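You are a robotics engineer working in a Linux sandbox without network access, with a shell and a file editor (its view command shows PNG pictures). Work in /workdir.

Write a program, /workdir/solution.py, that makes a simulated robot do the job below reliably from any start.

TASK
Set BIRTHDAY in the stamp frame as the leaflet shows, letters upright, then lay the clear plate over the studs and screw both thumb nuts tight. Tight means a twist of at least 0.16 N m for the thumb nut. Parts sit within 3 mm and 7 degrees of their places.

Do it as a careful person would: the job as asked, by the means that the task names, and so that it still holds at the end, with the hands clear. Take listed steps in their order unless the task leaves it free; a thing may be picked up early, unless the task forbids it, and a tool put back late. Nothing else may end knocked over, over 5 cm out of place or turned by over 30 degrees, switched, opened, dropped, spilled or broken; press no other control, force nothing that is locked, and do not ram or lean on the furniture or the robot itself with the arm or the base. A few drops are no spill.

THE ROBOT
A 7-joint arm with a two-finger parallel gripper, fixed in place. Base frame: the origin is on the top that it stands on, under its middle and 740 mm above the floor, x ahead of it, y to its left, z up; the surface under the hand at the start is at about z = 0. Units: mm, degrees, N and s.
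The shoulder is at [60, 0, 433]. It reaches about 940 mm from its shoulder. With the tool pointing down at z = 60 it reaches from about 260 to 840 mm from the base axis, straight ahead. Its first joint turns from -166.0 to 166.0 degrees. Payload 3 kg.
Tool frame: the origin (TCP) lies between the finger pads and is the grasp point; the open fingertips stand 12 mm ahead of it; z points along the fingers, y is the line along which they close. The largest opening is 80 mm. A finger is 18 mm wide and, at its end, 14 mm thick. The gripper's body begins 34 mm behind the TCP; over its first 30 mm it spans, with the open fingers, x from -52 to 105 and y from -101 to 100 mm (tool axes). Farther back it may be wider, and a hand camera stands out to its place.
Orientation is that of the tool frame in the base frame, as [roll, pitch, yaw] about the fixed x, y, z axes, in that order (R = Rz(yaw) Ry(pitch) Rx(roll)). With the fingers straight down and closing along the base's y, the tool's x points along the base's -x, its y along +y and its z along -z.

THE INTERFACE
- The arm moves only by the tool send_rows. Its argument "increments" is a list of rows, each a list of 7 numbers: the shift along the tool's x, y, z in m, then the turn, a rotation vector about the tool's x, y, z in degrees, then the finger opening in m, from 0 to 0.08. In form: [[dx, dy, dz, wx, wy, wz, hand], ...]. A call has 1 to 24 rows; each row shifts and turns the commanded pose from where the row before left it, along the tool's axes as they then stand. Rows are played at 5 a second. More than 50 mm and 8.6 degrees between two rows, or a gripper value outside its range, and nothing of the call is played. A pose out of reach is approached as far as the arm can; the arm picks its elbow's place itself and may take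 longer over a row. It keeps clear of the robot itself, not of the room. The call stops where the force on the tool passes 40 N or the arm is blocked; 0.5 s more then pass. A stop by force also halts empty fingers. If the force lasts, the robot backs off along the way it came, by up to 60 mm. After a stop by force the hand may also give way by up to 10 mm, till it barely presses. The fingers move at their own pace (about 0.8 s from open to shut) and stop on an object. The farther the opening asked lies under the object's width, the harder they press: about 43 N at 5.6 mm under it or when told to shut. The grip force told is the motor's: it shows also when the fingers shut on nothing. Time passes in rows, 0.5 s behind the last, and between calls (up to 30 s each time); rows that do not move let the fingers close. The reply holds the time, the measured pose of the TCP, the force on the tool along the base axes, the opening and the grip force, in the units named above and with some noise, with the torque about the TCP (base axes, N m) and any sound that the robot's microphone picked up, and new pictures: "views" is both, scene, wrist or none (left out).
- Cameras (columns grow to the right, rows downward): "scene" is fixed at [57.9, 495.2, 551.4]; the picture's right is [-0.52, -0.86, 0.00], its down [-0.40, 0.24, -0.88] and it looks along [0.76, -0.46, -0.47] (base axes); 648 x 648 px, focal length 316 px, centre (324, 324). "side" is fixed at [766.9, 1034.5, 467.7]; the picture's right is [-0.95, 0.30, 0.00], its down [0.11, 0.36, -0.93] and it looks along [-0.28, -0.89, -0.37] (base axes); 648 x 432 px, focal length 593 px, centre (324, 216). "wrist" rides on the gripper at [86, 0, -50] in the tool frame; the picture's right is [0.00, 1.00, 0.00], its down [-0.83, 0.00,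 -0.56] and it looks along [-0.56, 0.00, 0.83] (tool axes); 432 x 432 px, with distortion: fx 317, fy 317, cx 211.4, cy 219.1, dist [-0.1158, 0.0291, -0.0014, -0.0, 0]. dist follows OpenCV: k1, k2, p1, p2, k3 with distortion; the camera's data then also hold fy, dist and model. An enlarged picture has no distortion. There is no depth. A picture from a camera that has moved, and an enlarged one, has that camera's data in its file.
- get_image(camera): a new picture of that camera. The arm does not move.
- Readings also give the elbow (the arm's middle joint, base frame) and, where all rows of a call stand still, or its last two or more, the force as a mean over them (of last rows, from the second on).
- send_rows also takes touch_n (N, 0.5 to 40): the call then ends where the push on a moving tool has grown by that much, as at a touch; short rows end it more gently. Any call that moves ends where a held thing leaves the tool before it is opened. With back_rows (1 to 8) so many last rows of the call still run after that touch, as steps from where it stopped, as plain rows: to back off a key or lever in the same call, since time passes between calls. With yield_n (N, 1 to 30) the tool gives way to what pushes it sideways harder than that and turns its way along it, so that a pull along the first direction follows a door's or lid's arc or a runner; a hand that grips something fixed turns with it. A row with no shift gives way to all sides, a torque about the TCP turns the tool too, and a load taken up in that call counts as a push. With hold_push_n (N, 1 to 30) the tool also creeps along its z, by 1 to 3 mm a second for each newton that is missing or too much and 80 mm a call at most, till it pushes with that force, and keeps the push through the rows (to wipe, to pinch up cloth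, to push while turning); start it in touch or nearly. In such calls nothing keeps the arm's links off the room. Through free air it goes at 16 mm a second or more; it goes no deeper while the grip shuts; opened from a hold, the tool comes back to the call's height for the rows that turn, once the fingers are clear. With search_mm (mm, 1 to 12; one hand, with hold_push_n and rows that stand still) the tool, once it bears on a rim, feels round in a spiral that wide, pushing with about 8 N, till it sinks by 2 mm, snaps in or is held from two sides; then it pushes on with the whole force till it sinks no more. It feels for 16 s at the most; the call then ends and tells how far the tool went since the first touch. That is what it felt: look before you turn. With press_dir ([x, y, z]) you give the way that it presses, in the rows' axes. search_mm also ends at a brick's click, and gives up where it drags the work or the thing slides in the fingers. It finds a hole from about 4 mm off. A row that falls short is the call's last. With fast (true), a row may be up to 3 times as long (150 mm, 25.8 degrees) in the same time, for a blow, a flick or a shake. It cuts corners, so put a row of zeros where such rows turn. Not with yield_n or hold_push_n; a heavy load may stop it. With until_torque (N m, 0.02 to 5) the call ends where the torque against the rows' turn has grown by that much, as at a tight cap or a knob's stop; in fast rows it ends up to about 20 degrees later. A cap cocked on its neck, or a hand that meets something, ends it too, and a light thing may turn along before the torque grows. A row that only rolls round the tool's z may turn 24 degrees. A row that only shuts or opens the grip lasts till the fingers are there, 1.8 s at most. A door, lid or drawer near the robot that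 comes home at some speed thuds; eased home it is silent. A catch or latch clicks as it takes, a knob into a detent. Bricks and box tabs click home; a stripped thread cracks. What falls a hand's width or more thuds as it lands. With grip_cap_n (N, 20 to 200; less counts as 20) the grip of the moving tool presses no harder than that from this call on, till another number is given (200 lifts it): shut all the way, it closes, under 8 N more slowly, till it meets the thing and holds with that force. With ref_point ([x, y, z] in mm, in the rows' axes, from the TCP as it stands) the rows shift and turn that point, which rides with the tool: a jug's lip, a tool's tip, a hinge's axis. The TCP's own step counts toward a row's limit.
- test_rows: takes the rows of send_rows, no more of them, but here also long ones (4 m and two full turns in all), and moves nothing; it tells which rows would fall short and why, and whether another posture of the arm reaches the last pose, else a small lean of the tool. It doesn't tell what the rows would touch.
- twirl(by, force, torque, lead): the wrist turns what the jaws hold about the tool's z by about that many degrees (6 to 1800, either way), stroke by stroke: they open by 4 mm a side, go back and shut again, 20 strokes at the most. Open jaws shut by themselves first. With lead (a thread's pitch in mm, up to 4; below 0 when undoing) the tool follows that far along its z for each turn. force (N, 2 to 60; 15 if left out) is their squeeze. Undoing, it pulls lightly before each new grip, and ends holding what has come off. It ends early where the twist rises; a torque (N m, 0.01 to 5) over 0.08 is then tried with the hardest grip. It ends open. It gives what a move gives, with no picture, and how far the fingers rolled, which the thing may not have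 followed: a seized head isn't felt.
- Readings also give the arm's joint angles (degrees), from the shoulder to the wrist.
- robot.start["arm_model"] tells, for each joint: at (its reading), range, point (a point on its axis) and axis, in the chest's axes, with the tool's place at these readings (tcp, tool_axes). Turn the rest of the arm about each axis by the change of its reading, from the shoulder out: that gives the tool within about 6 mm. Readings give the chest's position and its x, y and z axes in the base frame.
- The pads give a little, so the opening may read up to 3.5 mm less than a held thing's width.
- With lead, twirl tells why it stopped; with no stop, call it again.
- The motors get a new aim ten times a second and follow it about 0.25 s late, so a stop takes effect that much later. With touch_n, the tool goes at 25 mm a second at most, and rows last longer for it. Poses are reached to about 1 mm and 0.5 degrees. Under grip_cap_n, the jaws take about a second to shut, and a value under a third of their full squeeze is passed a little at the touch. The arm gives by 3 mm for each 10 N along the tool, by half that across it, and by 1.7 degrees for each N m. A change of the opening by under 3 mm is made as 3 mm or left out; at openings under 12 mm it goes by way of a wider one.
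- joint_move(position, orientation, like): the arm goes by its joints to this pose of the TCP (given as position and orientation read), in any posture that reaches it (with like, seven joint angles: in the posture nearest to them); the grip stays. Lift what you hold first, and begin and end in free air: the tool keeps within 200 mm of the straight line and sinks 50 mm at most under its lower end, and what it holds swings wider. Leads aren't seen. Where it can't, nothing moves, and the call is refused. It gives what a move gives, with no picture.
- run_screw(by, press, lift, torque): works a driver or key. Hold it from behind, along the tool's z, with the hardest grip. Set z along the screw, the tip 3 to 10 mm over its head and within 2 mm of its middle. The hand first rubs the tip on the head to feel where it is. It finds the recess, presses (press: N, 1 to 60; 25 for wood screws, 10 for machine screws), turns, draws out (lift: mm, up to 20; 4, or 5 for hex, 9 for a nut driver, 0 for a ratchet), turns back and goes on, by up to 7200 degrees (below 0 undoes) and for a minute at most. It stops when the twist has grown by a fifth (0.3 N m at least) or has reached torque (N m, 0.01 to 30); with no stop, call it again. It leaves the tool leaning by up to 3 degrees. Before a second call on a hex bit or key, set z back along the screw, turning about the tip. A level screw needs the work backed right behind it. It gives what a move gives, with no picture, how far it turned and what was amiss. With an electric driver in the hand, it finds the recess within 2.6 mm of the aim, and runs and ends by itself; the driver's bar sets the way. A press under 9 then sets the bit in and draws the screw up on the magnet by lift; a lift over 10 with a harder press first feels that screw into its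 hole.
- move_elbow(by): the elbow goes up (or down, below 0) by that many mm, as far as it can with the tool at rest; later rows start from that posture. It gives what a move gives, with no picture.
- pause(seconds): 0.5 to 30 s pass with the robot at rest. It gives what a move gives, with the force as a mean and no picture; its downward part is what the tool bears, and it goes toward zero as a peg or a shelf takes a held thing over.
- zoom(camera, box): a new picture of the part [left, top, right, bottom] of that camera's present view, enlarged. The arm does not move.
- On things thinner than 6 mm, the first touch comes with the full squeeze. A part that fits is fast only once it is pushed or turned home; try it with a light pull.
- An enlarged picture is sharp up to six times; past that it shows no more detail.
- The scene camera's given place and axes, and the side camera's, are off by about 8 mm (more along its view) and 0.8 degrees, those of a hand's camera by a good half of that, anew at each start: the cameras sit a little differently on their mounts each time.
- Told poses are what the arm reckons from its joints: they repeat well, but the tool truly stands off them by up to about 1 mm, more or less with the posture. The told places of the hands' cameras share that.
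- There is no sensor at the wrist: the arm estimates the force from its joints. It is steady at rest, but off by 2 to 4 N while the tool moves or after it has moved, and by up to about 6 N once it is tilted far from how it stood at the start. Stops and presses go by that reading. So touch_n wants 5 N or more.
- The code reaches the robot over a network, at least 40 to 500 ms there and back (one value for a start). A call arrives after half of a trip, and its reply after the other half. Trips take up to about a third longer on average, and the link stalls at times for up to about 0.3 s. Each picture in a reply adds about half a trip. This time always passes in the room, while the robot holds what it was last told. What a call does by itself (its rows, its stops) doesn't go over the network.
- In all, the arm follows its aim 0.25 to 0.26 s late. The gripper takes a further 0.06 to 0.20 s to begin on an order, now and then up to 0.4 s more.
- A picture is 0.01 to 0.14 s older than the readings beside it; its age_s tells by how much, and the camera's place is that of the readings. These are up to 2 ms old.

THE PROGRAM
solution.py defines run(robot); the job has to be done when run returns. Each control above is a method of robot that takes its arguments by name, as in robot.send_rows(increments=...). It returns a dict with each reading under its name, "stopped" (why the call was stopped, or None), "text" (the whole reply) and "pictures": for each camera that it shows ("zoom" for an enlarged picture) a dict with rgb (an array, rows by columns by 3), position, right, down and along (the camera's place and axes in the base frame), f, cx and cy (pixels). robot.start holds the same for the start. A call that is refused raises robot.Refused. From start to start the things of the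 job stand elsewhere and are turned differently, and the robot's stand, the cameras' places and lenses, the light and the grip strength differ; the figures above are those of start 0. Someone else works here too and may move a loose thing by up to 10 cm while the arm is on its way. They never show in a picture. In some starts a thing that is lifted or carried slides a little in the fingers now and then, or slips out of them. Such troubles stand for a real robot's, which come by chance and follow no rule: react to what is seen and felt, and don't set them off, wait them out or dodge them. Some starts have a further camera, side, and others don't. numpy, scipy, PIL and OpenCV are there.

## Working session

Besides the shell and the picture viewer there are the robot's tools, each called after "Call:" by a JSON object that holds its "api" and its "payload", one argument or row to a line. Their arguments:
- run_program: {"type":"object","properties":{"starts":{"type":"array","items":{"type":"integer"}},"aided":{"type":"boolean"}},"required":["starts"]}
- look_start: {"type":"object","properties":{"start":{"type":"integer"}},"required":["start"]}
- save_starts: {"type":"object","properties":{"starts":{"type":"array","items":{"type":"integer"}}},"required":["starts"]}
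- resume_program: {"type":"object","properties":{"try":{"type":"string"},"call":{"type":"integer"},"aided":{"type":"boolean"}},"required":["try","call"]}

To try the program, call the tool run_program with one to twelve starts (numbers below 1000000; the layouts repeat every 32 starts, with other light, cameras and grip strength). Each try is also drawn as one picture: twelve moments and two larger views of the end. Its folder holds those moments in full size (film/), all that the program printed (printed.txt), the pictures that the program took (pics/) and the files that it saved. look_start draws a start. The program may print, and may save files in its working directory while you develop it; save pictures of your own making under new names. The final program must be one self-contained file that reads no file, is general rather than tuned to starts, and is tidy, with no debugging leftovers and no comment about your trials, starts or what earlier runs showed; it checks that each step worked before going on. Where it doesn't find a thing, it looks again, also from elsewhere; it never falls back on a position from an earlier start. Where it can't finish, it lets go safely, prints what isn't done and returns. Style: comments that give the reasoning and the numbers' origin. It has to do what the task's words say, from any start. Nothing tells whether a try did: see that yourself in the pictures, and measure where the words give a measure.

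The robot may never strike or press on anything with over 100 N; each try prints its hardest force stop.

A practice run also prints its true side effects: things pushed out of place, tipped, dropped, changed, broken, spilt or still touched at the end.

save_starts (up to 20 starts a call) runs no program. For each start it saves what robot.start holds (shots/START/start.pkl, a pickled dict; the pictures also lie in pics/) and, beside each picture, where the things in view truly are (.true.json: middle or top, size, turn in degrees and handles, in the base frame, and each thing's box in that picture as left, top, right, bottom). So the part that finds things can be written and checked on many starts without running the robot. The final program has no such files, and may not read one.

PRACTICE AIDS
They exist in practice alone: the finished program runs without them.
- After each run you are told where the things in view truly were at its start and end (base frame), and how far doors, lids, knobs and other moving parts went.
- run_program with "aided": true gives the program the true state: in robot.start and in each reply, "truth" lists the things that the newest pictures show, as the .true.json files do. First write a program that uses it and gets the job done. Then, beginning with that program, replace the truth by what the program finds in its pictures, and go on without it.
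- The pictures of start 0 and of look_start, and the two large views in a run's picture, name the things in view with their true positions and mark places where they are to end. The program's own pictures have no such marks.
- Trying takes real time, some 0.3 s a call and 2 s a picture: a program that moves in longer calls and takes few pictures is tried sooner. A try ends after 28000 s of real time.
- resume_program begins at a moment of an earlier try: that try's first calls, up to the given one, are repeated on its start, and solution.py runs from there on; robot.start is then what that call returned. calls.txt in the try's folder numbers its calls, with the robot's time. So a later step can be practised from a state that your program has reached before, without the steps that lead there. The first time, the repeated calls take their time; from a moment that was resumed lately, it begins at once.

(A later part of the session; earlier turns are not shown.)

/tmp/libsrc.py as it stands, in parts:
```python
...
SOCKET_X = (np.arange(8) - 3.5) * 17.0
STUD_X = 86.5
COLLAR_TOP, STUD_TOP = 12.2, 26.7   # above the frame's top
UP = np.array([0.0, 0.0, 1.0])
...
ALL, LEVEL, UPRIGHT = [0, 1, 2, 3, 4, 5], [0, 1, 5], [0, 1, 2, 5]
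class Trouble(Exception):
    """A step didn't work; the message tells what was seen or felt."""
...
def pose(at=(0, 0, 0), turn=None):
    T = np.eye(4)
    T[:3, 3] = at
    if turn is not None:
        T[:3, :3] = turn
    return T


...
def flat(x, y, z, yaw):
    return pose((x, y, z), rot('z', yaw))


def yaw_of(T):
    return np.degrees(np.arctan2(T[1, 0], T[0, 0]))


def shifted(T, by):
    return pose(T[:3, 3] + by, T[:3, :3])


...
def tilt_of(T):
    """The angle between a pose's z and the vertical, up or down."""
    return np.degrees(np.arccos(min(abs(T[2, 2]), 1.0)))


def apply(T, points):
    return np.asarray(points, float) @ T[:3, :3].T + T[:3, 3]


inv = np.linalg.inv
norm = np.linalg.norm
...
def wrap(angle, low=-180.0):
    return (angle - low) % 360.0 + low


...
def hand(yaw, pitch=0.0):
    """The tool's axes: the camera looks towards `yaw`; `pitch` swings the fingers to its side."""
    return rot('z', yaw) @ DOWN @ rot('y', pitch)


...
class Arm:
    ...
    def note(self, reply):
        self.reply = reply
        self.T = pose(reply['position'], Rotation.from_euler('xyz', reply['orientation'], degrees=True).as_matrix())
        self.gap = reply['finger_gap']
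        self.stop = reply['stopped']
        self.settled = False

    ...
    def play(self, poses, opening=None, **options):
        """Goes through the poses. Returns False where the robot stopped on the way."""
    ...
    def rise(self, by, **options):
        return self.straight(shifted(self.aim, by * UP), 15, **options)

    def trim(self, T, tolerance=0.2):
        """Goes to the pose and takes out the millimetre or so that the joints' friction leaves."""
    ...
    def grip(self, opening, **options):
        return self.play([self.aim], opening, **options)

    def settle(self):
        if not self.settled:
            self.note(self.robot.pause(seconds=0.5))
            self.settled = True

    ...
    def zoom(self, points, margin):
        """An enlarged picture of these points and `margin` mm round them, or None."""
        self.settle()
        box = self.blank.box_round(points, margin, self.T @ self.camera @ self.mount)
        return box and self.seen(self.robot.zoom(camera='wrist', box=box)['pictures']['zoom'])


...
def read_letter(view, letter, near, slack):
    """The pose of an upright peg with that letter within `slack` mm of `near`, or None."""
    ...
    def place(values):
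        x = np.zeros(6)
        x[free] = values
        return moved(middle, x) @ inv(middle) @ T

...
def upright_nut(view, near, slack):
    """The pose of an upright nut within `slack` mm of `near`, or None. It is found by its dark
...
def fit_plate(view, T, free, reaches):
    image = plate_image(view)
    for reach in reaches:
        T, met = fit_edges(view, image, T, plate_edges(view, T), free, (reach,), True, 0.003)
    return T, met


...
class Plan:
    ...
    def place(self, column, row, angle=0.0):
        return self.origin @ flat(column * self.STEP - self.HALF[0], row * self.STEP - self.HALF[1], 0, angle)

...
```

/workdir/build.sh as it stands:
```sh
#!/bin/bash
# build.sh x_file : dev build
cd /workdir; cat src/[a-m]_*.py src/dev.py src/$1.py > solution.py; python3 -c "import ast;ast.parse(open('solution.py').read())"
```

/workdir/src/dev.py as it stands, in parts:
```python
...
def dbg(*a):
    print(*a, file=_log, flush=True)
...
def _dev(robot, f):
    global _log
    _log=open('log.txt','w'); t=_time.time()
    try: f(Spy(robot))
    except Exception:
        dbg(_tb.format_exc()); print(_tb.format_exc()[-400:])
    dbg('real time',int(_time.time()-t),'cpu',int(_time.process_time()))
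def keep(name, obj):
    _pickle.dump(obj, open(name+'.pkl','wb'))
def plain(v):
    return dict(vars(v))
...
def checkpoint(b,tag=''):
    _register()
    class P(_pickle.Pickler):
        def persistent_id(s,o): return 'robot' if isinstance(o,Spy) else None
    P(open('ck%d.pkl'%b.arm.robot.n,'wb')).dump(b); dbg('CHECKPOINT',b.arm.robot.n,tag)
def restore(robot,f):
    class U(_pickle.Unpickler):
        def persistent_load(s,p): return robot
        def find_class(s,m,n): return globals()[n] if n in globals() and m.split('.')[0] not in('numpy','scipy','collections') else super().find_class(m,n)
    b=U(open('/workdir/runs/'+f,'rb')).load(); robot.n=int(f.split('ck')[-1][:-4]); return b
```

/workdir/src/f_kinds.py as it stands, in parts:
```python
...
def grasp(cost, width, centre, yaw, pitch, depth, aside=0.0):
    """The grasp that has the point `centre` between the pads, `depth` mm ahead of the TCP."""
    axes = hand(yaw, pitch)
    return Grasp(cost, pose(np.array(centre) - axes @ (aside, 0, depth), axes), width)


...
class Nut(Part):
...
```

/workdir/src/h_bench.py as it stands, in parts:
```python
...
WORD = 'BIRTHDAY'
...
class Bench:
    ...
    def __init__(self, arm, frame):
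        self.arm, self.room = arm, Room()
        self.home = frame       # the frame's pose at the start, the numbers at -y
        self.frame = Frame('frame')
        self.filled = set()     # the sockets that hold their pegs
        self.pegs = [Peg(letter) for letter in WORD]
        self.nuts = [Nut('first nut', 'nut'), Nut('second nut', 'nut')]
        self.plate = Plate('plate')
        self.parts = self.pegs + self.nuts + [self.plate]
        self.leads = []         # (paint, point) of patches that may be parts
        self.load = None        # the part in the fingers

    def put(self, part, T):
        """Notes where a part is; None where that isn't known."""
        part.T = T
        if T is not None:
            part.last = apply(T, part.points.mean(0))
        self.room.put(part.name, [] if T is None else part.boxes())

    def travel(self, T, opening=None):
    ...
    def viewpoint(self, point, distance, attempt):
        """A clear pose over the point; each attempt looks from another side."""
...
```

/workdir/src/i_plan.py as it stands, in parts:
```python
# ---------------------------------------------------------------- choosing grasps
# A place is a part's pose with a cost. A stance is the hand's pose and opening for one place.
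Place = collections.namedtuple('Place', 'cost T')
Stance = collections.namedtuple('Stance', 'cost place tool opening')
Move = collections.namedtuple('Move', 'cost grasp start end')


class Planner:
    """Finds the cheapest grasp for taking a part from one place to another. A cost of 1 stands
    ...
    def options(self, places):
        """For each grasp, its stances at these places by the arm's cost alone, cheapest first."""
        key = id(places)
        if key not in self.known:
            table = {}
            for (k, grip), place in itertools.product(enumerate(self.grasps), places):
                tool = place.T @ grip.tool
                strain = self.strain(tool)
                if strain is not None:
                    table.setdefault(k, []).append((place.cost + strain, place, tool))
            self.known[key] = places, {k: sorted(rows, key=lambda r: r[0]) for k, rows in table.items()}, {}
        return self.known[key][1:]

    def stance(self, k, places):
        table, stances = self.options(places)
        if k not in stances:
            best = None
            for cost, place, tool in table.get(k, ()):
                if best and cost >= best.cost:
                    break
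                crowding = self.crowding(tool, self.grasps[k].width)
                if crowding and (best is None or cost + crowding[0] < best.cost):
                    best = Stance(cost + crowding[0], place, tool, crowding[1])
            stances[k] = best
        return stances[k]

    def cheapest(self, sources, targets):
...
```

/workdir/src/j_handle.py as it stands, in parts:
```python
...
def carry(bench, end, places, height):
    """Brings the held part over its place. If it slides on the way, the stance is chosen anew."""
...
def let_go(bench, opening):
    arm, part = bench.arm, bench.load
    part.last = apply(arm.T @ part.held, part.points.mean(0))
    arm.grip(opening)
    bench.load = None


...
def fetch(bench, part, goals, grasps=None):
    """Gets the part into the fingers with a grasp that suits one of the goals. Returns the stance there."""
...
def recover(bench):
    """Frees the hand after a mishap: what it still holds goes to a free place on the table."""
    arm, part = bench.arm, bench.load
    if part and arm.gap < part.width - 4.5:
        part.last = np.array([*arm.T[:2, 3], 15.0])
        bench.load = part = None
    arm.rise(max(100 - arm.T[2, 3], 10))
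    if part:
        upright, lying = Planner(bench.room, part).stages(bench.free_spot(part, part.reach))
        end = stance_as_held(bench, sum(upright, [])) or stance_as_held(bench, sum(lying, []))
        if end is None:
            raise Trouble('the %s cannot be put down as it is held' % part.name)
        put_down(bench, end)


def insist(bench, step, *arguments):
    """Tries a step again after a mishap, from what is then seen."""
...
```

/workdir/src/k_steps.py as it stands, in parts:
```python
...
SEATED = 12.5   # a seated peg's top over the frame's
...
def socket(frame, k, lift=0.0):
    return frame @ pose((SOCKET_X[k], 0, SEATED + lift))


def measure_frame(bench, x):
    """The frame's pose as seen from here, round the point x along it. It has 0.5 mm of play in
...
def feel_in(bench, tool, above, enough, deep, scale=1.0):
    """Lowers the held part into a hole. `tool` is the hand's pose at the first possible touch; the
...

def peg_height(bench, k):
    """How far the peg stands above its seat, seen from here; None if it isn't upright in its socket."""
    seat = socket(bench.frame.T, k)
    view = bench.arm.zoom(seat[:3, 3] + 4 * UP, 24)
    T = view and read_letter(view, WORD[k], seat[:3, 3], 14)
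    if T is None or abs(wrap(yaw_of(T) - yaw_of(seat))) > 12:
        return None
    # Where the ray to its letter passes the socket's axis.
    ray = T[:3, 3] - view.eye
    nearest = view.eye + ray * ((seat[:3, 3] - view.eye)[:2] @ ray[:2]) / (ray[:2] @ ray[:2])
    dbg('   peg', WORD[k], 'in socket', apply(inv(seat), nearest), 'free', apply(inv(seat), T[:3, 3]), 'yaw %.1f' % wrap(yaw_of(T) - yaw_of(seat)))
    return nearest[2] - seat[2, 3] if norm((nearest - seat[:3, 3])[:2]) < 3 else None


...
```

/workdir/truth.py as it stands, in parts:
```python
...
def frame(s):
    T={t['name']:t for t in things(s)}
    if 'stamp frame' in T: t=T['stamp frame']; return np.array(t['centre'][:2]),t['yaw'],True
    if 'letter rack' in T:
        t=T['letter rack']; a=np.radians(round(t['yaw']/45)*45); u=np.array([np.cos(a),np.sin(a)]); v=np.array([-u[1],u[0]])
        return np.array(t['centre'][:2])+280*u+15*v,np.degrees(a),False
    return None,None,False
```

Call:
{"api": "resume_program", "payload": {
  "try": "runs/018_start0",
  "call": 443,
  "aided": true
}}

```text
start 0: the program ran to its end; ended at 748 s after 56 calls; force stops 0; side effects: none; picture: runs/019_start0/film.png
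truly, at the start (base frame, mm): teal letter peg middle [847.0, 283.0, 17.0], turned 136.0 degrees; red letter peg middle [853.0, 228.0, 17.0], turned -176.0 degrees; pink letter peg middle [674.0, 459.0, 17.0], turned 179.0 degrees; green letter peg middle [790.0, 189.0, 17.0], turned -31.0 degrees; purple letter peg middle [727.0, 193.0, 17.0], turned 21.0 degrees; yellow letter peg middle [475.0, 306.0, 17.0], turned -20.0 degrees; orange letter peg middle [495.0, 351.0, 17.0], turned -50.0 degrees; blue letter peg middle [530.0, 421.0, 17.0], turned -137.0 degrees; clear clamp plate middle [606.0, 88.0, 21.0], turned -133.0 degrees; thumb nut middle [488.0, -91.0, 16.0], turned -128.0 degrees; thumb nut middle [657.0, 27.0, 7.0], turned 111.0 degrees; birthday stamp leaflet middle [772.0, -41.0, 133.0], turned -135.0 degrees; green brush head middle [320.0, -225.0, 34.0], turned 45.0 degrees; clamp board middle [568.0, 48.0, 9.0], turned -133.0 degrees; stamp frame middle [444.0, 83.0, 34.0], turned -135.0 degrees; red brush head middle [286.0, -258.0, 34.0], turned 45.0 degrees
truly, at the end (base frame, mm): teal letter peg middle [438.0, 77.0, 25.0], turned -135.0 degrees; red letter peg middle [486.0, 125.0, 25.0], turned -135.0 degrees; pink letter peg middle [402.0, 41.0, 25.0], turned -135.0 degrees; green letter peg middle [450.0, 89.0, 25.0], turned -135.0 degrees; purple letter peg middle [414.0, 53.0, 25.0], turned -136.0 degrees; yellow letter peg middle [462.0, 101.0, 25.0], turned -135.0 degrees; orange letter peg middle [474.0, 113.0, 25.0], turned -135.0 degrees; blue letter peg middle [426.0, 65.0, 25.0], turned -135.0 degrees; clear clamp plate middle [445.0, 83.0, 44.0], turned -135.0 degrees; thumb nut middle [488.0, -91.0, 16.0], turned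 -128.0 degrees; thumb nut middle [505.0, 144.0, 54.0], turned -80.0 degrees; stamp frame middle [444.0, 83.0, 34.0], turned -135.0 degrees; clamp board middle [568.0, 48.0, 9.0], turned -133.0 degrees; grey letter peg middle [654.0, 268.0, 23.0], turned -135.0 degrees; letter rack middle [631.0, 292.0, 9.0], turned -135.0 degrees; brown letter peg middle [636.0, 343.0, 23.0], turned -135.0 degrees
```

```bash
cd /workdir && grep -E '^(STEP|\{)' runs/019_start0/log.txt | cut -c1-330; grep -iE 'crack|sound|click' runs/019_start0/log.txt | cut -c1-300
```

```text
{'name': 'thumb nut', 'centre': [505.0, 143.0, 54.0], 'size': [24.0, 24.0, 14.0], 'yaw': -10.0, 'tilt': 0, 'foot_top_z': [47.0, 61.0]}
STEP 10 hand -42.1 nut -20.0 [505.0, 144.0, 54.0] Mz -0.02 gap 21.8 16.9
STEP 20 hand -52.1 nut -30.0 [505.0, 144.0, 54.0] Mz 0.02 gap 21.8 16.6
STEP 30 hand -62.1 nut -40.0 [505.0, 144.0, 54.0] Mz 0.03 gap 21.8 16.7
STEP 40 hand -71.9 nut -50.0 [505.0, 144.0, 54.0] Mz 0.13 gap 21.8 16.8
STEP 50 hand -82.0 nut -60.0 [505.0, 144.0, 54.0] Mz 0.03 gap 21.8 17.0
STEP 60 hand -92.0 nut -69.0 [505.0, 144.0, 54.0] Mz 0.07 gap 21.8 16.6
STEP 70 hand -101.7 nut -73.0 [505.0, 144.0, 54.0] Mz 0.09 gap 22.4 19.1
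STEP 80 hand -111.9 nut -74.0 [505.0, 144.0, 54.0] Mz 0.13 gap 23.2 20.9
STEP 90 hand -121.8 nut -74.0 [504.0, 144.0, 54.0] Mz 0.12 gap 23.2 20.7
STEP 100 hand -132.1 nut -74.0 [505.0, 144.0, 54.0] Mz 0.06 gap 22.7 18.8
STEP 110 hand -141.8 nut -74.0 [505.0, 144.0, 54.0] Mz 0.16 gap 21.8 20.4
STEP 120 hand -151.8 nut -79.0 [504.0, 144.0, 54.0] Mz 0.2 gap 22.4 22.6
STEP 130 hand -162.0 nut -79.0 [505.0, 144.0, 54.0] Mz 0.1 gap 23.2 20.6
STEP 140 hand -171.9 nut -79.0 [505.0, 144.0, 54.0] Mz 0.19 gap 23.2 21.7
STEP 150 hand 178.1 nut -79.0 [504.0, 144.0, 54.0] Mz 0.06 gap 22.7 19.3
STEP 160 hand 168.0 nut -79.0 [504.0, 144.0, 54.0] Mz 0.11 gap 21.8 20.3
STEP 170 hand 158.0 nut -80.0 [505.0, 144.0, 54.0] Mz 0.08 gap 22.7 21.6
STEP twist 0.09 -80.0
```

```bash
cd /workdir && cat > src/x_t.py <<'EOF'

def truth_nut(robot,arm,at):
    arm.zoom(at,30)
    t=min((t for t in robot.last if t['name']=='thumb nut'),key=lambda t:norm(np.array(t['centre'])-at))
    return t
def job(robot):
    b=restore(robot,CK); arm=b.arm; nut=b.nuts[0]; robot.n=N
    arm.note(robot.start); arm.aim=arm.T; arm.opening=0
    stud=apply(b.frame.T,(-STUD_X,0,STUD_TOP+14)); yaw0=b.yaw0; z=-8.3
    def tool(yaw,z,off=(0,0,0)):
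        R=hand(yaw); return pose(stud+off+UP*z-R@nut.held[:3,3],R)
    arm.grip(0,grip_cap_n=200)
    arm.play([tool(yaw0-a,z) for a in range(5,51,5)])
    for a in list(range(55,131,5))+list(range(140,231,10)):
        arm.play([tool(yaw0-a,z)]); arm.settle()
        t=truth_nut(robot,arm,stud); m=arm.reply['moment'][2]; g=arm.gap; f=arm.reply['finger_force']
        dbg('STEP',a,'hand %.1f'%yaw_of(arm.T),'nut',t['yaw'],'Mz',m,'gap',g,f)
        if a in (65,75,85,95,110,130,160,200,230):
            arm.grip(32); arm.settle(); dbg('STEP    twist %.2f'%(m-arm.reply['moment'][2]),truth_nut(robot,arm,stud)['yaw'])
            if a<230: arm.grip(0); arm.settle(); dbg('STEP    reclosed',arm.reply['moment'][2],arm.gap)
CK='018_start0/ck485.pkl'; N=443
def run(robot): _dev(robot,job)
EOF
./build.sh x_t
```

```text
(no output)
```

Call:
{"api": "resume_program", "payload": {
  "try": "runs/018_start0",
  "call": 443,
  "aided": true
}}

```text
start 0: the program ran to its end; ended at 802 s after 123 calls; force stops 0; side effects: none; picture: runs/020_start0/film.png
truly, at the start (base frame, mm): teal letter peg middle [847.0, 283.0, 17.0], turned 136.0 degrees; red letter peg middle [853.0, 228.0, 17.0], turned -176.0 degrees; pink letter peg middle [674.0, 459.0, 17.0], turned 179.0 degrees; green letter peg middle [790.0, 189.0, 17.0], turned -31.0 degrees; purple letter peg middle [727.0, 193.0, 17.0], turned 21.0 degrees; yellow letter peg middle [475.0, 306.0, 17.0], turned -20.0 degrees; orange letter peg middle [495.0, 351.0, 17.0], turned -50.0 degrees; blue letter peg middle [530.0, 421.0, 17.0], turned -137.0 degrees; clear clamp plate middle [606.0, 88.0, 21.0], turned -133.0 degrees; thumb nut middle [488.0, -91.0, 16.0], turned -128.0 degrees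; thumb nut middle [657.0, 27.0, 7.0], turned 111.0 degrees; birthday stamp leaflet middle [772.0, -41.0, 133.0], turned -135.0 degrees; green brush head middle [320.0, -225.0, 34.0], turned 45.0 degrees; clamp board middle [568.0, 48.0, 9.0], turned -133.0 degrees; stamp frame middle [444.0, 83.0, 34.0], turned -135.0 degrees; red brush head middle [286.0, -258.0, 34.0], turned 45.0 degrees
truly, at the end (base frame, mm): teal letter peg middle [437.0, 77.0, 25.0], turned -136.0 degrees; red letter peg middle [486.0, 125.0, 25.0], turned -135.0 degrees; pink letter peg middle [401.0, 41.0, 25.0], turned -135.0 degrees; green letter peg middle [449.0, 89.0, 25.0], turned -135.0 degrees; purple letter peg middle [413.0, 53.0, 25.0], turned -136.0 degrees; yellow letter peg middle [462.0, 101.0, 25.0], turned -135.0 degrees; orange letter peg middle [473.0, 113.0, 25.0], turned -135.0 degrees; blue letter peg middle [426.0, 65.0, 25.0], turned -135.0 degrees; clear clamp plate middle [444.0, 83.0, 44.0], turned -136.0 degrees; thumb nut middle [488.0, -91.0, 16.0], turned -128.0 degrees; thumb nut middle [505.0, 143.0, 54.0], turned -99.0 degrees; stamp frame middle [443.0, 83.0, 34.0], turned -135.0 degrees; clamp board middle [568.0, 48.0, 9.0], turned -133.0 degrees; grey letter peg middle [654.0, 268.0, 23.0], turned -135.0 degrees; letter rack middle [631.0, 292.0, 9.0], turned -135.0 degrees; brown letter peg middle [636.0, 343.0, 23.0], turned -135.0 degrees
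```

```bash
cd /workdir && grep -E '^(STEP|\{)' runs/020_start0/log.txt | cut -c1-330; grep -iE 'crack|sound|click' runs/020_start0/log.txt | cut -c1-300
```

```text
STEP 55 hand -86.8 nut -65.0 Mz 0.14 gap 21.6 41.6
STEP 60 hand -91.9 nut -69.0 Mz 0.18 gap 21.6 41.4
STEP 65 hand -96.5 nut -74.0 Mz 0.24 gap 21.6 41.8
STEP    twist 0.15 -74.0
STEP    reclosed 0.07 21.6
STEP 70 hand -101.9 nut -78.0 Mz 0.16 gap 21.6 43.0
STEP 75 hand -106.8 nut -83.0 Mz 0.29 gap 21.6 42.6
STEP    twist 0.19 -83.0
STEP    reclosed 0.16 21.6
STEP 80 hand -111.4 nut -87.0 Mz 0.41 gap 21.6 43.5
STEP 85 hand -116.3 nut -91.0 Mz 0.4 gap 21.6 43.5
STEP    twist 0.29 -91.0
STEP    reclosed 0.16 21.6
STEP 90 hand -121.2 nut -94.0 Mz 0.49 gap 21.8 43.3
STEP 95 hand -126.3 nut -95.0 Mz 0.51 gap 22.4 42.9
STEP    twist 0.31 -95.0
STEP    reclosed 0.27 22.4
STEP 100 hand -131.5 nut -95.0 Mz 0.44 gap 22.7 42.7
STEP 105 hand -136.6 nut -96.0 Mz 0.33 gap 23.0 43.0
STEP 110 hand -141.6 nut -96.0 Mz 0.23 gap 23.0 42.6
STEP    twist 0.28 -96.0
STEP    reclosed -0.08 23.0
STEP 115 hand -146.7 nut -96.0 Mz 0.09 gap 23.0 42.9
STEP 120 hand -151.8 nut -96.0 Mz 0.21 gap 22.7 42.9
STEP 125 hand -157.2 nut -96.0 Mz -0.02 gap 22.1 43.1
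STEP 130 hand -161.9 nut -96.0 Mz 0.08 gap 21.6 42.7
STEP    twist 0.08 -96.0
STEP    reclosed 0.07 21.6
STEP 140 hand -171.3 nut -97.0 Mz 0.35 gap 22.1 43.2
STEP 150 hand 178.4 nut -97.0 Mz 0.21 gap 23.0 42.5
STEP 160 hand 168.1 nut -97.0 Mz 0.02 gap 23.0 42.6
STEP    twist 0.03 -97.0
STEP    reclosed 0.03 23.0
STEP 170 hand 157.8 nut -97.0 Mz 0.09 gap 22.1 43.1
STEP 180 hand 148.5 nut -98.0 Mz 0.5 gap 21.6 43.2
STEP 190 hand 138.4 nut -98.0 Mz 0.54 gap 22.4 43.1
STEP 200 hand 128.4 nut -99.0 Mz 0.33 gap 23.0 42.7
STEP    twist 0.22 -99.0
STEP    reclosed 0.09 23.0
STEP 210 hand 117.9 nut -99.0 Mz -0.03 gap 22.7 43.0
STEP 220 hand 107.7 nut -98.0 Mz -0.04 gap 21.6 43.0
STEP 230 hand 98.7 nut -99.0 Mz 0.37 gap 21.8 43.3
STEP    twist 0.36 -99.0
```

```bash
cd /workdir
python3 - <<'EOF'
p='/workdir/src/i_plan.py'; s=open(p).read()
s=s.replace('''# A place is a part's pose with a cost. A stance is the hand's pose and opening for one place.
Place = collections.namedtuple('Place', 'cost T')
Stance = collections.namedtuple('Stance', 'cost place tool opening')
Move = collections.namedtuple('Move', 'cost grasp start end')
''','''# A place is a part's pose with a cost, and the angle that it is to be turned there, clockwise.
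# A stance is the hand's pose and opening for one place.
Place = collections.namedtuple('Place', 'cost T span', defaults=[0])
Stance = collections.namedtuple('Stance', 'cost place tool opening')
Move = collections.namedtuple('Move', 'cost grasp start end')


def worst(measure, tools, *arguments):
    """The highest of the measure's answers for these poses, or None if one of them is None."""
    answers = list(itertools.takewhile(lambda answer: answer is not None, (measure(T, *arguments) for T in tools)))
    return max(answers) if len(answers) == len(tools) else None
''')
s=s.replace('''            for (k, grip), place in itertools.product(enumerate(self.grasps), places):
                tool = place.T @ grip.tool
                strain = self.strain(tool)
                if strain is not None:
                    table.setdefault(k, []).append((place.cost + strain, place, tool))
''','''            for place in places:
                turned = np.array([place.T @ flat(0, 0, 0, -a) for a in np.arange(0, place.span + 1, 22.5)])
                for k, grip in enumerate(self.grasps):
                    tools = turned @ grip.tool
                    strain = worst(self.strain, tools)
                    if strain is not None:
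                        table.setdefault(k, []).append((place.cost + strain, place, tools))
''')
s=s.replace('''            for cost, place, tool in table.get(k, ()):
                if best and cost >= best.cost:
                    break
                crowding = self.crowding(tool, self.grasps[k].width)
                if crowding and (best is None or cost + crowding[0] < best.cost):
                    best = Stance(cost + crowding[0], place, tool, crowding[1])
''','''            for cost, place, tools in table.get(k, ()):
                if best and cost >= best.cost:
                    break
                crowding = worst(self.crowding, tools, self.grasps[k].width)
                if crowding and (best is None or cost + crowding[0] < best.cost):
                    best = Stance(cost + crowding[0], place, tools[0], crowding[1])
''')
open(p,'w').write(s)

p='/workdir/src/k_steps.py'; s=open(p).read()
a=s.index('def peg_height'); 
s=s[:a]+'''def height_over(view, T, seat):
    """How far a part that is seen at T stands over its seat, or None if it isn't on the seat's
    axis. The height is where the camera's ray to it passes that axis."""
    if T is None:
        return None
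    ray = T[:3, 3] - view.eye
    nearest = view.eye + ray * ((seat[:3, 3] - view.eye)[:2] @ ray[:2]) / (ray[:2] @ ray[:2])
    dbg('   height', nearest - seat[:3, 3], 'free', T[:3, 3] - seat[:3, 3])
    return nearest[2] - seat[2, 3] if norm((nearest - seat[:3, 3])[:2]) < 3 and norm(nearest - T[:3, 3]) < 8 else None


def looks(bench, point, distance=170):
    """Gives the caller a turn to look from where the hand is, and then from three other sides:
    glare bleaches a part from one side only."""
    yield
    for attempt in range(3):
        bench.travel(bench.viewpoint(point, distance, attempt))
        yield


def peg_height(bench, k):
    """How far the peg stands over its seat; None if it isn't upright in its socket."""
    seat = socket(bench.frame.T, k)
    for _ in looks(bench, seat[:3, 3]):
        view = bench.arm.zoom(seat[:3, 3] + 4 * UP, 24)
        T = view and read_letter(view, WORD[k], seat[:3, 3], 14)
        height = height_over(view, T, seat)
        if height is not None and abs(wrap(yaw_of(T) - yaw_of(seat))) < 12:
            return height
    return None


def set_peg(bench, k):
    arm, peg = bench.arm, bench.pegs[k]
    # Where the fingers would meet a neighbour, the peg is let go higher and drops the last bit.
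    goals = [Place(lift / 8, socket(bench.frame.T, k, lift)) for lift in (0, 5, 11)]
    end = carry(bench, fetch(bench, peg, goals), goals, 40)
    frame = measure_frame(bench, SOCKET_X[k])
    # The tip is 33 mm under the top; the stem's shoulder comes 1.5 mm after it.
    entry = 33 - SEATED
    lift = apply(inv(socket(bench.frame.T, k)), end.place.T[:3, 3])[2]
    feel_in(bench, socket(frame, k, entry) @ inv(peg.held), 2.5, 6, entry - lift)
    let_go(bench, end.opening)
    arm.rise(50)
    height = peg_height(bench, k)
    if height is None or height > 2.5:
        raise Trouble('the %s is not seated' % peg.name)
    bench.put(peg, socket(bench.frame.T, k))
    bench.filled.add(k)


# ---------------------------------------------------------------- the plate
LAID = COLLAR_TOP + 6   # the plate's top over the frame's


def lay_plate(bench):
    arm, plate = bench.arm, bench.plate
    goals = [Place(0, bench.frame.T @ flat(0, 0, LAID, turn)) for turn in plate.turns]
    end = carry(bench, fetch(bench, plate, goals), goals, 30)
    entry = STUD_TOP - COLLAR_TOP
    # Its holes take the studs' tips from 2 mm off. Caught on one stud, it sinks half way.
    feel_in(bench, shifted(end.place.T, entry * UP) @ inv(plate.held), 3, entry - 2.5, entry + 1, 2)
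    let_go(bench, end.opening)
    arm.rise(70)
    for _ in looks(bench, end.place.T[:3, 3], 240):
        view = arm.zoom(apply(end.place.T, plate.points), 10)
        T, met = fit_plate(view, end.place.T, ALL, (4.0, 2.0, 1.0))
        off = apply(inv(end.place.T) @ T, [(-STUD_X, 0, 0), (STUD_X, 0, 0)]) - [(-STUD_X, 0, 0), (STUD_X, 0, 0)]
        dbg('   laid', off.ravel(), 'met %.2f' % met)
        keep('laid%d' % arm.robot.n, (plain(view), end.place.T))
        if met > 0.5 and abs(off).max() < 3:
            return bench.put(plate, end.place.T)
    raise Trouble('the plate does not lie flat over both studs')


# ---------------------------------------------------------------- the nuts
HOME = LAID + 14        # a tight nut's top over the frame's
TRAVEL = 6.1            # from where the stud's tip takes it; the thread's pitch is 1 mm
TIGHT = 0.21            # 0.16 N m are asked for, and a twist is measured to 0.025


def nut_places(seat, lift, spans):
    return [Place(cost, seat @ flat(0, 0, lift, turn), span) for turn in Nut.turns for span, cost in spans]


def screwed(T, angle, room):
    """A nut's pose after that many degrees clockwise, with `room` mm left to its seat."""
    return T @ flat(0, 0, -min(angle / 360, room), -angle)


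def start_nut(bench, nut, x):
    """Sets the nut on the stud's tip and turns it till the thread holds it."""
    arm = bench.arm
    goals = nut_places(bench.frame.T @ pose((x, 0, HOME)), TRAVEL, ((90, 0), (45, 0.7)))
    end = carry(bench, fetch(bench, nut, goals), goals, 20)
    tip = pose(apply(measure_frame(bench, x), (x, 0, STUD_TOP + 14)), end.place.T[:3, :3])
    # Its bore takes the tip from 1.4 mm off, and it then sinks by 2.3 mm.
    feel_in(bench, tip @ inv(nut.held), 2, 1.2, 4.5, 1.6)
    # A third of a millimetre keeps a push of 1 N on it.
    T = shifted(pose((arm.T @ nut.held)[:3, 3], tip[:3, :3]), -0.3 * UP)
    arm.play([screwed(T, a, TRAVEL) @ inv(nut.held) for a in np.arange(7.5, end.place.span + 1, 7.5)])
    let_go(bench, end.opening)
    arm.rise(50)
    return T[:2, 3]


def nut_height(bench, seat):
    """How far a nut stands over this seat; None if there is none on the stud."""
    for _ in looks(bench, seat[:3, 3]):
        view = bench.arm.zoom(seat[:3, 3] + 3 * UP, 24)
        height = view and height_over(view, upright_nut(view, seat[:3, 3] + 3 * UP, 8), seat)
        if height is not None:
            return height
    return None


def released_twist(arm, axis, opening):
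    """Opens the fingers and returns the twist that they held. The told torque drifts by 0.2 N m
    as the arm moves, but is steady while only the fingers do."""
    twists = []
    for _ in range(2):
        arm.settle()
        lever = (arm.T[:3, 3] - axis) / 1000
        twists.append(arm.reply['moment'][2] + np.cross(lever, arm.reply['wrist_force'])[2])
        arm.grip(opening)
    return twists[0] - twists[1]


def tighten_nut(bench, nut, seat, left):
    """Screws the nut down the `left` mm to its seat, stroke by stroke.

    The pads serve as a clutch: they ride up the nut's knurls at about 0.14 N m when they squeeze
    with 20 N, and at 0.29 N m with 38 N, which the thread bears. The opening tells when they do."""
    arm = bench.arm
    planner = Planner(bench.room, nut, [grip for grip in nut.grasps if grip.tool[2, 2] < -0.6])
    places = nut_places(seat, 0, ((180, 0), (135, 0.2), (90, 0.5), (45, 1.5)))
    way = planner.cheapest(places, places)
    if way is None:
        raise Trouble('the hand has no room to turn the ' + nut.name)
    stance, squeeze = way.start, 38
    angles = np.arange(0, stance.place.span + 1, 7.5)
    dbg('STROKES span', stance.place.span, 'lean %d' % tilt_of(stance.tool), 'tool in part', way.grasp.tool[:3, 3], 'opening', stance.opening, 'cost %.1f' % stance.cost, 'cpu %d' % _time.process_time())
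    bench.travel(shifted(stance.tool, (left + 22) * UP), stance.opening)
    # Two turns are to spare, in case the thread took late.
    while left > -2:
        tools = [screwed(shifted(stance.place.T, max(left, 0) * UP), a, max(left, 0)) @ way.grasp.tool for a in angles]
        if not arm.trim(tools[0], 0.5):
            raise Trouble('the hand met something at the ' + nut.name)
        running = left > stance.place.span / 360
        arm.grip(0, grip_cap_n=20 if running else squeeze)
        gaps = [arm.gap]
        for part in [tools[1:]] if running else [[T] for T in tools[1:]]:
            if not 20 < arm.gap < 25 or not arm.play(part):
                raise Trouble('the %s does not turn as it should; the opening is %.1f mm' % (nut.name, arm.gap))
            left -= len(part) * 7.5 / 360
            gaps.append(arm.gap)
            if not running and arm.gap > min(gaps) + 0.25:
                break
        twist = released_twist(arm, seat[:3, 3], stance.opening)
        dbg('   stroke left %.2f' % left, 'twist %.2f' % twist, gaps, arm.reply['wrist_force'])
        if not running and gaps[-1] > min(gaps) + 0.25:
            if twist > TIGHT:
                arm.rise(50)
                return twist
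            squeeze += 3
        done = len(tools) - 1 if running else len(gaps) - 1
        arm.play(tools[done::-1])
    raise Trouble('the %s does not get tight' % nut.name)


def screw_nut(bench, nut, x):
    seat = bench.frame.T @ pose((x, 0, HOME))
    if x not in bench.started:
        bench.started[x] = start_nut(bench, nut, x)
    seat[:2, 3] = bench.started[x]
    height = nut_height(bench, seat)
    if height is None:
        del bench.started[x]
        bench.put(nut, None)
        raise Trouble('the %s is not on its stud' % nut.name)
    bench.put(nut, seat)
    # The height is seen to about 1 mm.
    twist = tighten_nut(bench, nut, seat, np.clip(height + 1, 0, TRAVEL - 0.3))
    height = nut_height(bench, seat)
    if height is None or height > 2:
        raise Trouble('the %s is tight, but not down on the plate' % nut.name)
    return twist
'''
open(p,'w').write(s)
p='/workdir/src/j_handle.py'; s=open(p).read()
s=s.replace('''        bench.load = part = None
    arm.rise''','''        bench.load = part = None
    if not part:
        arm.grip(max(arm.opening, arm.gap + 6 * (arm.opening == 0)))
    arm.rise''')
open(p,'w').write(s)
p='/workdir/src/h_bench.py'; s=open(p).read()
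s=s.replace('''        self.pegs = [Peg''','''        self.started = {}       # the studs that hold their nuts, and where they were felt
        self.pegs = [Peg''')
open(p,'w').write(s)
EOF
cat > src/x_t.py <<'EOF'

def job(robot):
    import glob,os
    s=os.getcwd().split('start')[-1]
    b=restore(robot,CK); b.started={}
    insist(b,lay_plate); checkpoint(b,'plate')
    for nut,x in zip(b.nuts,(STUD_X,-STUD_X)):
        dbg('TWIST',insist(b,screw_nut,nut,x)); checkpoint(b,'nut')
CK='016_start10/ck284.pkl'
def run(robot): _dev(robot,job)
EOF
./build.sh x_t
cat > lg.sh <<'EOF'
#!/bin/bash
# lg.sh dir [width]: the log without call lines
grep -vE '^   \. |cam-tool|seen off|gripped|CHECKPOINT|   plan ' /workdir/runs/$1/log.txt | cut -c1-${2:-170}
EOF
chmod +x lg.sh
```

```text
(no output)
```

Call:
{"api": "resume_program", "payload": {
  "try": "runs/016_start10",
  "call": 284
}}

```text
start 10: the program ran to its end; ended at 1046 s after 293 calls; force stops 0; side effects: none; picture: runs/021_start10/film.png
truly, at the start (base frame, mm): teal letter peg middle [590.0, 449.0, 17.0], turned 151.0 degrees; red letter peg middle [414.0, 167.0, 17.0], turned -141.0 degrees; pink letter peg middle [464.0, 240.0, 17.0], turned -158.0 degrees; green letter peg middle [566.0, 274.0, 17.0], turned -101.0 degrees; purple letter peg middle [273.0, 207.0, 17.0], turned -22.0 degrees; yellow letter peg middle [312.0, 404.0, 17.0], turned -66.0 degrees; orange letter peg middle [432.0, 295.0, 17.0], turned 125.0 degrees; blue letter peg middle [200.0, 396.0, 17.0], turned -86.0 degrees; clear clamp plate middle [327.0, 511.0, 21.0], turned 45.0 degrees; thumb nut middle [526.0, 617.0, 7.0], turned -115.0 degrees; thumb nut middle [626.0, 487.0, 7.0], turned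 85.0 degrees; grey letter peg middle [335.0, 368.0, 23.0], turned 45.0 degrees; brown letter peg middle [354.0, 293.0, 23.0], turned 45.0 degrees; letter rack middle [359.0, 345.0, 9.0], turned 45.0 degrees; clamp board middle [366.0, 550.0, 9.0], turned 45.0 degrees; stamp frame middle [546.0, 553.0, 34.0], turned 45.0 degrees
truly, at the end (base frame, mm): teal letter peg middle [550.0, 560.0, 28.0], turned 45.0 degrees; red letter peg middle [502.0, 512.0, 28.0], turned 45.0 degrees; pink letter peg middle [586.0, 596.0, 28.0], turned 45.0 degrees; green letter peg middle [538.0, 548.0, 28.0], turned 45.0 degrees; purple letter peg middle [574.0, 584.0, 28.0], turned 45.0 degrees; yellow letter peg middle [526.0, 536.0, 28.0], turned 45.0 degrees; orange letter peg middle [514.0, 524.0, 28.0], turned 45.0 degrees; blue letter peg middle [562.0, 572.0, 28.0], turned 45.0 degrees; clear clamp plate middle [541.0, 556.0, 47.0], turned 45.0 degrees; thumb nut middle [526.0, 617.0, 7.0], turned -115.0 degrees; thumb nut middle [602.0, 619.0, 59.0], turned 88.0 degrees; stamp frame middle [544.0, 555.0, 37.0], turned 45.0 degrees; clamp board middle [366.0, 550.0, 9.0], turned 45.0 degrees; green brush head middle [670.0, 861.0, 34.0], turned -135.0 degrees; brush stand middle [787.0, 794.0, 20.0], turned 45.0 degrees; birthday stamp leaflet middle [307.0, 736.0, 133.0], turned 38.0 degrees
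"solution.py", line 2037, in start_nut
    end = carry(bench, fetch(bench, nut, goals), goals, 20)
                       ~~~~~^^^^^^^^^^^^^^^^^^^
  File "solution.py", line 1858, in fetch
    pick(bench, part, move)
    ~~~~^^^^^^^^^^^^^^^^^^^
  File "solution.py", line 1761, in pick
    raise Trouble('the %s is not where it was' % part.name)
<run_path>.Trouble: the first nut is not where it was
```

```bash
cd /workdir && ./lg.sh 021_start10
```

```text
MOVE plate final cost 0.0 width 30 tool in part [-35.   0.   3.] lean 0 0 start 0.0 end 0.0 place 0.0 cpu 0
   held plate across 0.49 y -0.31 ray 0.03 pivot 0.1 met 0.86 
   feel (0, 0) before [-0.09 -0.17 -0.1 ] after [0.61 0.33] depth 14.2 [-0.6, 1.7, 3.2]
   laid [ 1.39  0.06 -0.44  1.38 -0.01  0.08] met 0.93
MOVE first nut final cost 2.3 width 23 tool in part [-3.8   0.    3.16] lean 25 25 start 0.6 end 1.2 place 0.0 cpu 2
   held first nut across 0.34 y -1.67 ray -4.23 pivot 3.6 met 0.67 SLID
   held first nut across 0.38 y -0.76 ray -2.73 pivot 3.0 met 0.79 
   frame at 86.5 [ 0. -0.  0.] -0.00 met 0.00 level [ 0. -0.  0.] 0.00
   feel (0, 0) before [-0.23 -0.07 -0.11] after [0.37 1.03] depth -0.1 [0.5, -0.1, 0.9]
   feel (0.8, 0) before [ 0.07 -0.09 -0.01] after [0.57 0.51] depth -0.1 [-1.8, 0.2, 0.6]
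   feel (-0.8, 0) before [ 0.46 -0.65  0.39] after [-0.04 -0.15] depth 0.7 [-2.2, 2.1, 0.4]
   feel (0, 0.7) before [-0.05 -0.06  0.09] after [0.45 0.64] depth 1.1 [-0.7, 0.1, 1.0]
   feel (0, -0.7) before [-0.01 -0.37  0.29] after [0.69 0.93] depth 1.0 [0.5, 0.2, 0.9]
   feel (1.5, 0) before [-0.52 -0.27  0.59] after [0.48 0.83] depth 1.3 [-0.2, 0.6, -0.3]
   height [0.01 1.44 5.75] free [-1.14  1.45  6.38]
STROKES span 90 lean 25 tool in part [-3.8   0.    3.16] opening 35 cost 1.7 cpu 5
   stroke left 5.55 twist 0.01 [21.8, 21.8] [-1.4, 1.4, 0.4]
   stroke left 5.30 twist 0.09 [21.8, 21.8] [-1.0, 1.7, 0.1]
   stroke left 5.05 twist 0.02 [21.8, 21.8] [-1.0, 0.7, -0.6]
   stroke left 4.80 twist 0.11 [21.8, 21.8] [-1.4, 1.4, -1.0]
   stroke left 4.55 twist -0.04 [21.8, 21.8] [-1.3, 2.7, -0.5]
   stroke left 4.30 twist 0.00 [21.8, 21.8] [-1.7, 1.6, -0.9]
   stroke left 4.05 twist 0.09 [21.6, 21.6] [0.5, 0.9, -1.6]
   stroke left 3.80 twist -0.06 [21.8, 21.8] [-0.7, 1.7, 0.9]
   stroke left 3.55 twist 0.00 [21.6, 21.6] [0.5, 1.6, -1.5]
   stroke left 3.30 twist 0.01 [21.6, 21.6] [-0.8, 0.9, 1.5]
   stroke left 3.05 twist -0.03 [21.6, 21.6] [-2.2, 0.6, -1.2]
   stroke left 2.80 twist 0.02 [21.6, 21.6] [-0.9, -0.8, -0.5]
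   stroke left 2.55 twist -0.13 [21.6, 21.6] [-1.1, 0.3, 0.0]
   stroke left 2.30 twist -0.02 [21.6, 21.6] [-0.6, -0.4, 0.2]
   stroke left 2.05 twist 0.01 [21.3, 21.6] [-1.0, 0.4, 0.1]
TROUBLE the first nut does not turn as it should; the opening is 18.5 mm
   height [-1.39  0.09  3.  ] free [-1.34  0.86  2.73]
STROKES span 90 lean 25 tool in part [-3.8   0.    3.16] opening 35 cost 1.7 cpu 7
   fell short [-8.11 -7.17  0.45] [ 0.24 -0.1   0.08]
TROUBLE the first nut does not turn as it should; the opening is 17.7 mm
   fell short [-7.72 -7.48  0.23] [ 0.13 -0.1  -0.19]
   fell short [-7.1  -7.92  0.47] [ 0.4   0.26 -0.25]
   fell short [-7.26 -8.46  0.57] [-0.2  -0.08 -0.11]
TROUBLE the first nut is not on its stud
   fell short [-6.77 -8.15 -0.  ] [ 0.3 -0.1  0.1]
   fallen first nut [('first nut', 0.29, 9), ('first nut', 0.29, 10), ('peg R', 0.03, 84), ('peg R', 0.04, 77)]
found first nut [601.21 619.51  66.55] -45 9
MOVE first nut final cost 1.7 width 23 tool in part [-3.   0.   0.2] lean 24 29 start 0.6 end 1.1 place 0.0 cpu 10
   fell short [-7.98 -7.35  0.32] [ 0.35 -0.15 -0.23]
   fallen first nut [('first nut', -0.37, 32), ('first nut', -0.36, 25), ('peg R', 0.13, 89), ('peg R', -0.06, 81)]
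TROUBLE the first nut is not where it was
   fell short [-7.64 -8.05  0.05] [0.1  0.1  0.33]
   fallen first nut [('first nut', -0.21, 31), ('first nut', 0.24, 9), ('peg R', 0.02, 4), ('peg R', 0.05, 84)]
found first nut [601.39 619.43  66.71] -43 9
MOVE first nut final cost 1.7 width 23 tool in part [-3.   0.   0.2] lean 24 29 start 0.6 end 1.1 place 0.0 cpu 15
   fell short [-7.84 -8.07  0.05] [-0.07 -0.16  0.07]
   fallen first nut [('first nut', -0.36, 13), ('first nut', -0.42, 24), ('peg R', 0.0, 84), ('peg R', -0.02, 84)]
TROUBLE the first nut is not where it was
   fell short [-6.75 -8.09  0.28] [ 0.2  -0.3  -0.06]
   fallen first nut [('first nut', -0.18, 77), ('first nut', 0.2, 9), ('peg R', 0.05, 88), ('peg R', -0.07, 84)]
found first nut [601.07 619.73  66.89] -43 9
MOVE first nut final cost 1.7 width 23 tool in part [-3.   0.   0.2] lean 24 29 start 0.6 end 1.1 place 0.0 cpu 19
   fell short [-7.52 -7.87  0.17] [ 0.17  0.03 -0.11]
   fallen first nut [('first nut', -0.25, 18), ('first nut', -0.39, 25), ('peg R', 0.03, 81), ('peg R', 0.02, 78)]
TROUBLE the first nut is not where it was
   fell short [-7.24 -8.18 -0.2 ] [ 0.1  -0.3   0.21]
   fallen first nut [('first nut', -0.23, 79), ('first nut', 0.22, 9), ('peg R', -0.06, 0), ('peg R', -0.05, 81)]
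found first nut [601.26 619.34  66.6 ] -43 9
MOVE first nut final cost 1.7 width 23 tool in part [-3.   0.   0.2] lean 24 29 start 0.6 end 1.1 place 0.0 cpu 24
   fell short [-7.3  -7.98  0.17] [ 0.24  0.06 -0.01]
   fallen first nut [('first nut', -0.43, 25), ('first nut', -0.35, 49), ('peg R', -0.0, 77), ('peg R', 0.05, 83)]
TROUBLE the first nut is not where it was
   fell short [-7.3  -8.11 -0.  ] [ 0.1  -0.2   0.14]
   fallen first nut [('first nut', -0.25, 31), ('first nut', 0.24, 9), ('peg R', 0.06, 75), ('peg R', 0.06, 3)]
found first nut [601.36 619.64  66.73] -43 9
MOVE first nut final cost 1.7 width 23 tool in part [-3.   0.   0.2] lean 24 29 start 0.6 end 1.1 place 0.0 cpu 29
   fell short [-7.24 -7.88 -0.67] [ 0.17 -0.21 -0.31]
   fallen first nut [('first nut', -0.44, 21), ('first nut', -0.3, 24), ('peg R', 0.04, 81), ('peg R', -0.04, 0)]
TROUBLE the first nut is not where it was
Traceback (most recent call last):
  File "solution.py", line 2157, in _dev
    try: f(Spy(robot))
         ~^^^^^^^^^^^^
  File "solution.py", line 2185, in job
    dbg('TWIST',insist(b,screw_nut,nut,x)); checkpoint(b,'nut')
                ~~~~~~^^^^^^^^^^^^^^^^^^^
  File "solution.py", line 1892, in insist
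    raise last
  File "solution.py", line 1888, in insist
    return step(bench, *arguments)
  File "solution.py", line 2116, in screw_nut
    bench.started[x] = start_nut(bench, nut, x)
                       ~~~~~~~~~^^^^^^^^^^^^^^^
  File "solution.py", line 2037, in start_nut
    end = carry(bench, fetch(bench, nut, goals), goals, 20)
                       ~~~~~^^^^^^^^^^^^^^^^^^^
  File "solution.py", line 1858, in fetch
    pick(bench, part, move)
    ~~~~^^^^^^^^^^^^^^^^^^^
  File "solution.py", line 1761, in pick
    raise Trouble('the %s is not where it was' % part.name)
<run_path>.Trouble: the first nut is not where it was

real time 584 cpu 31
```

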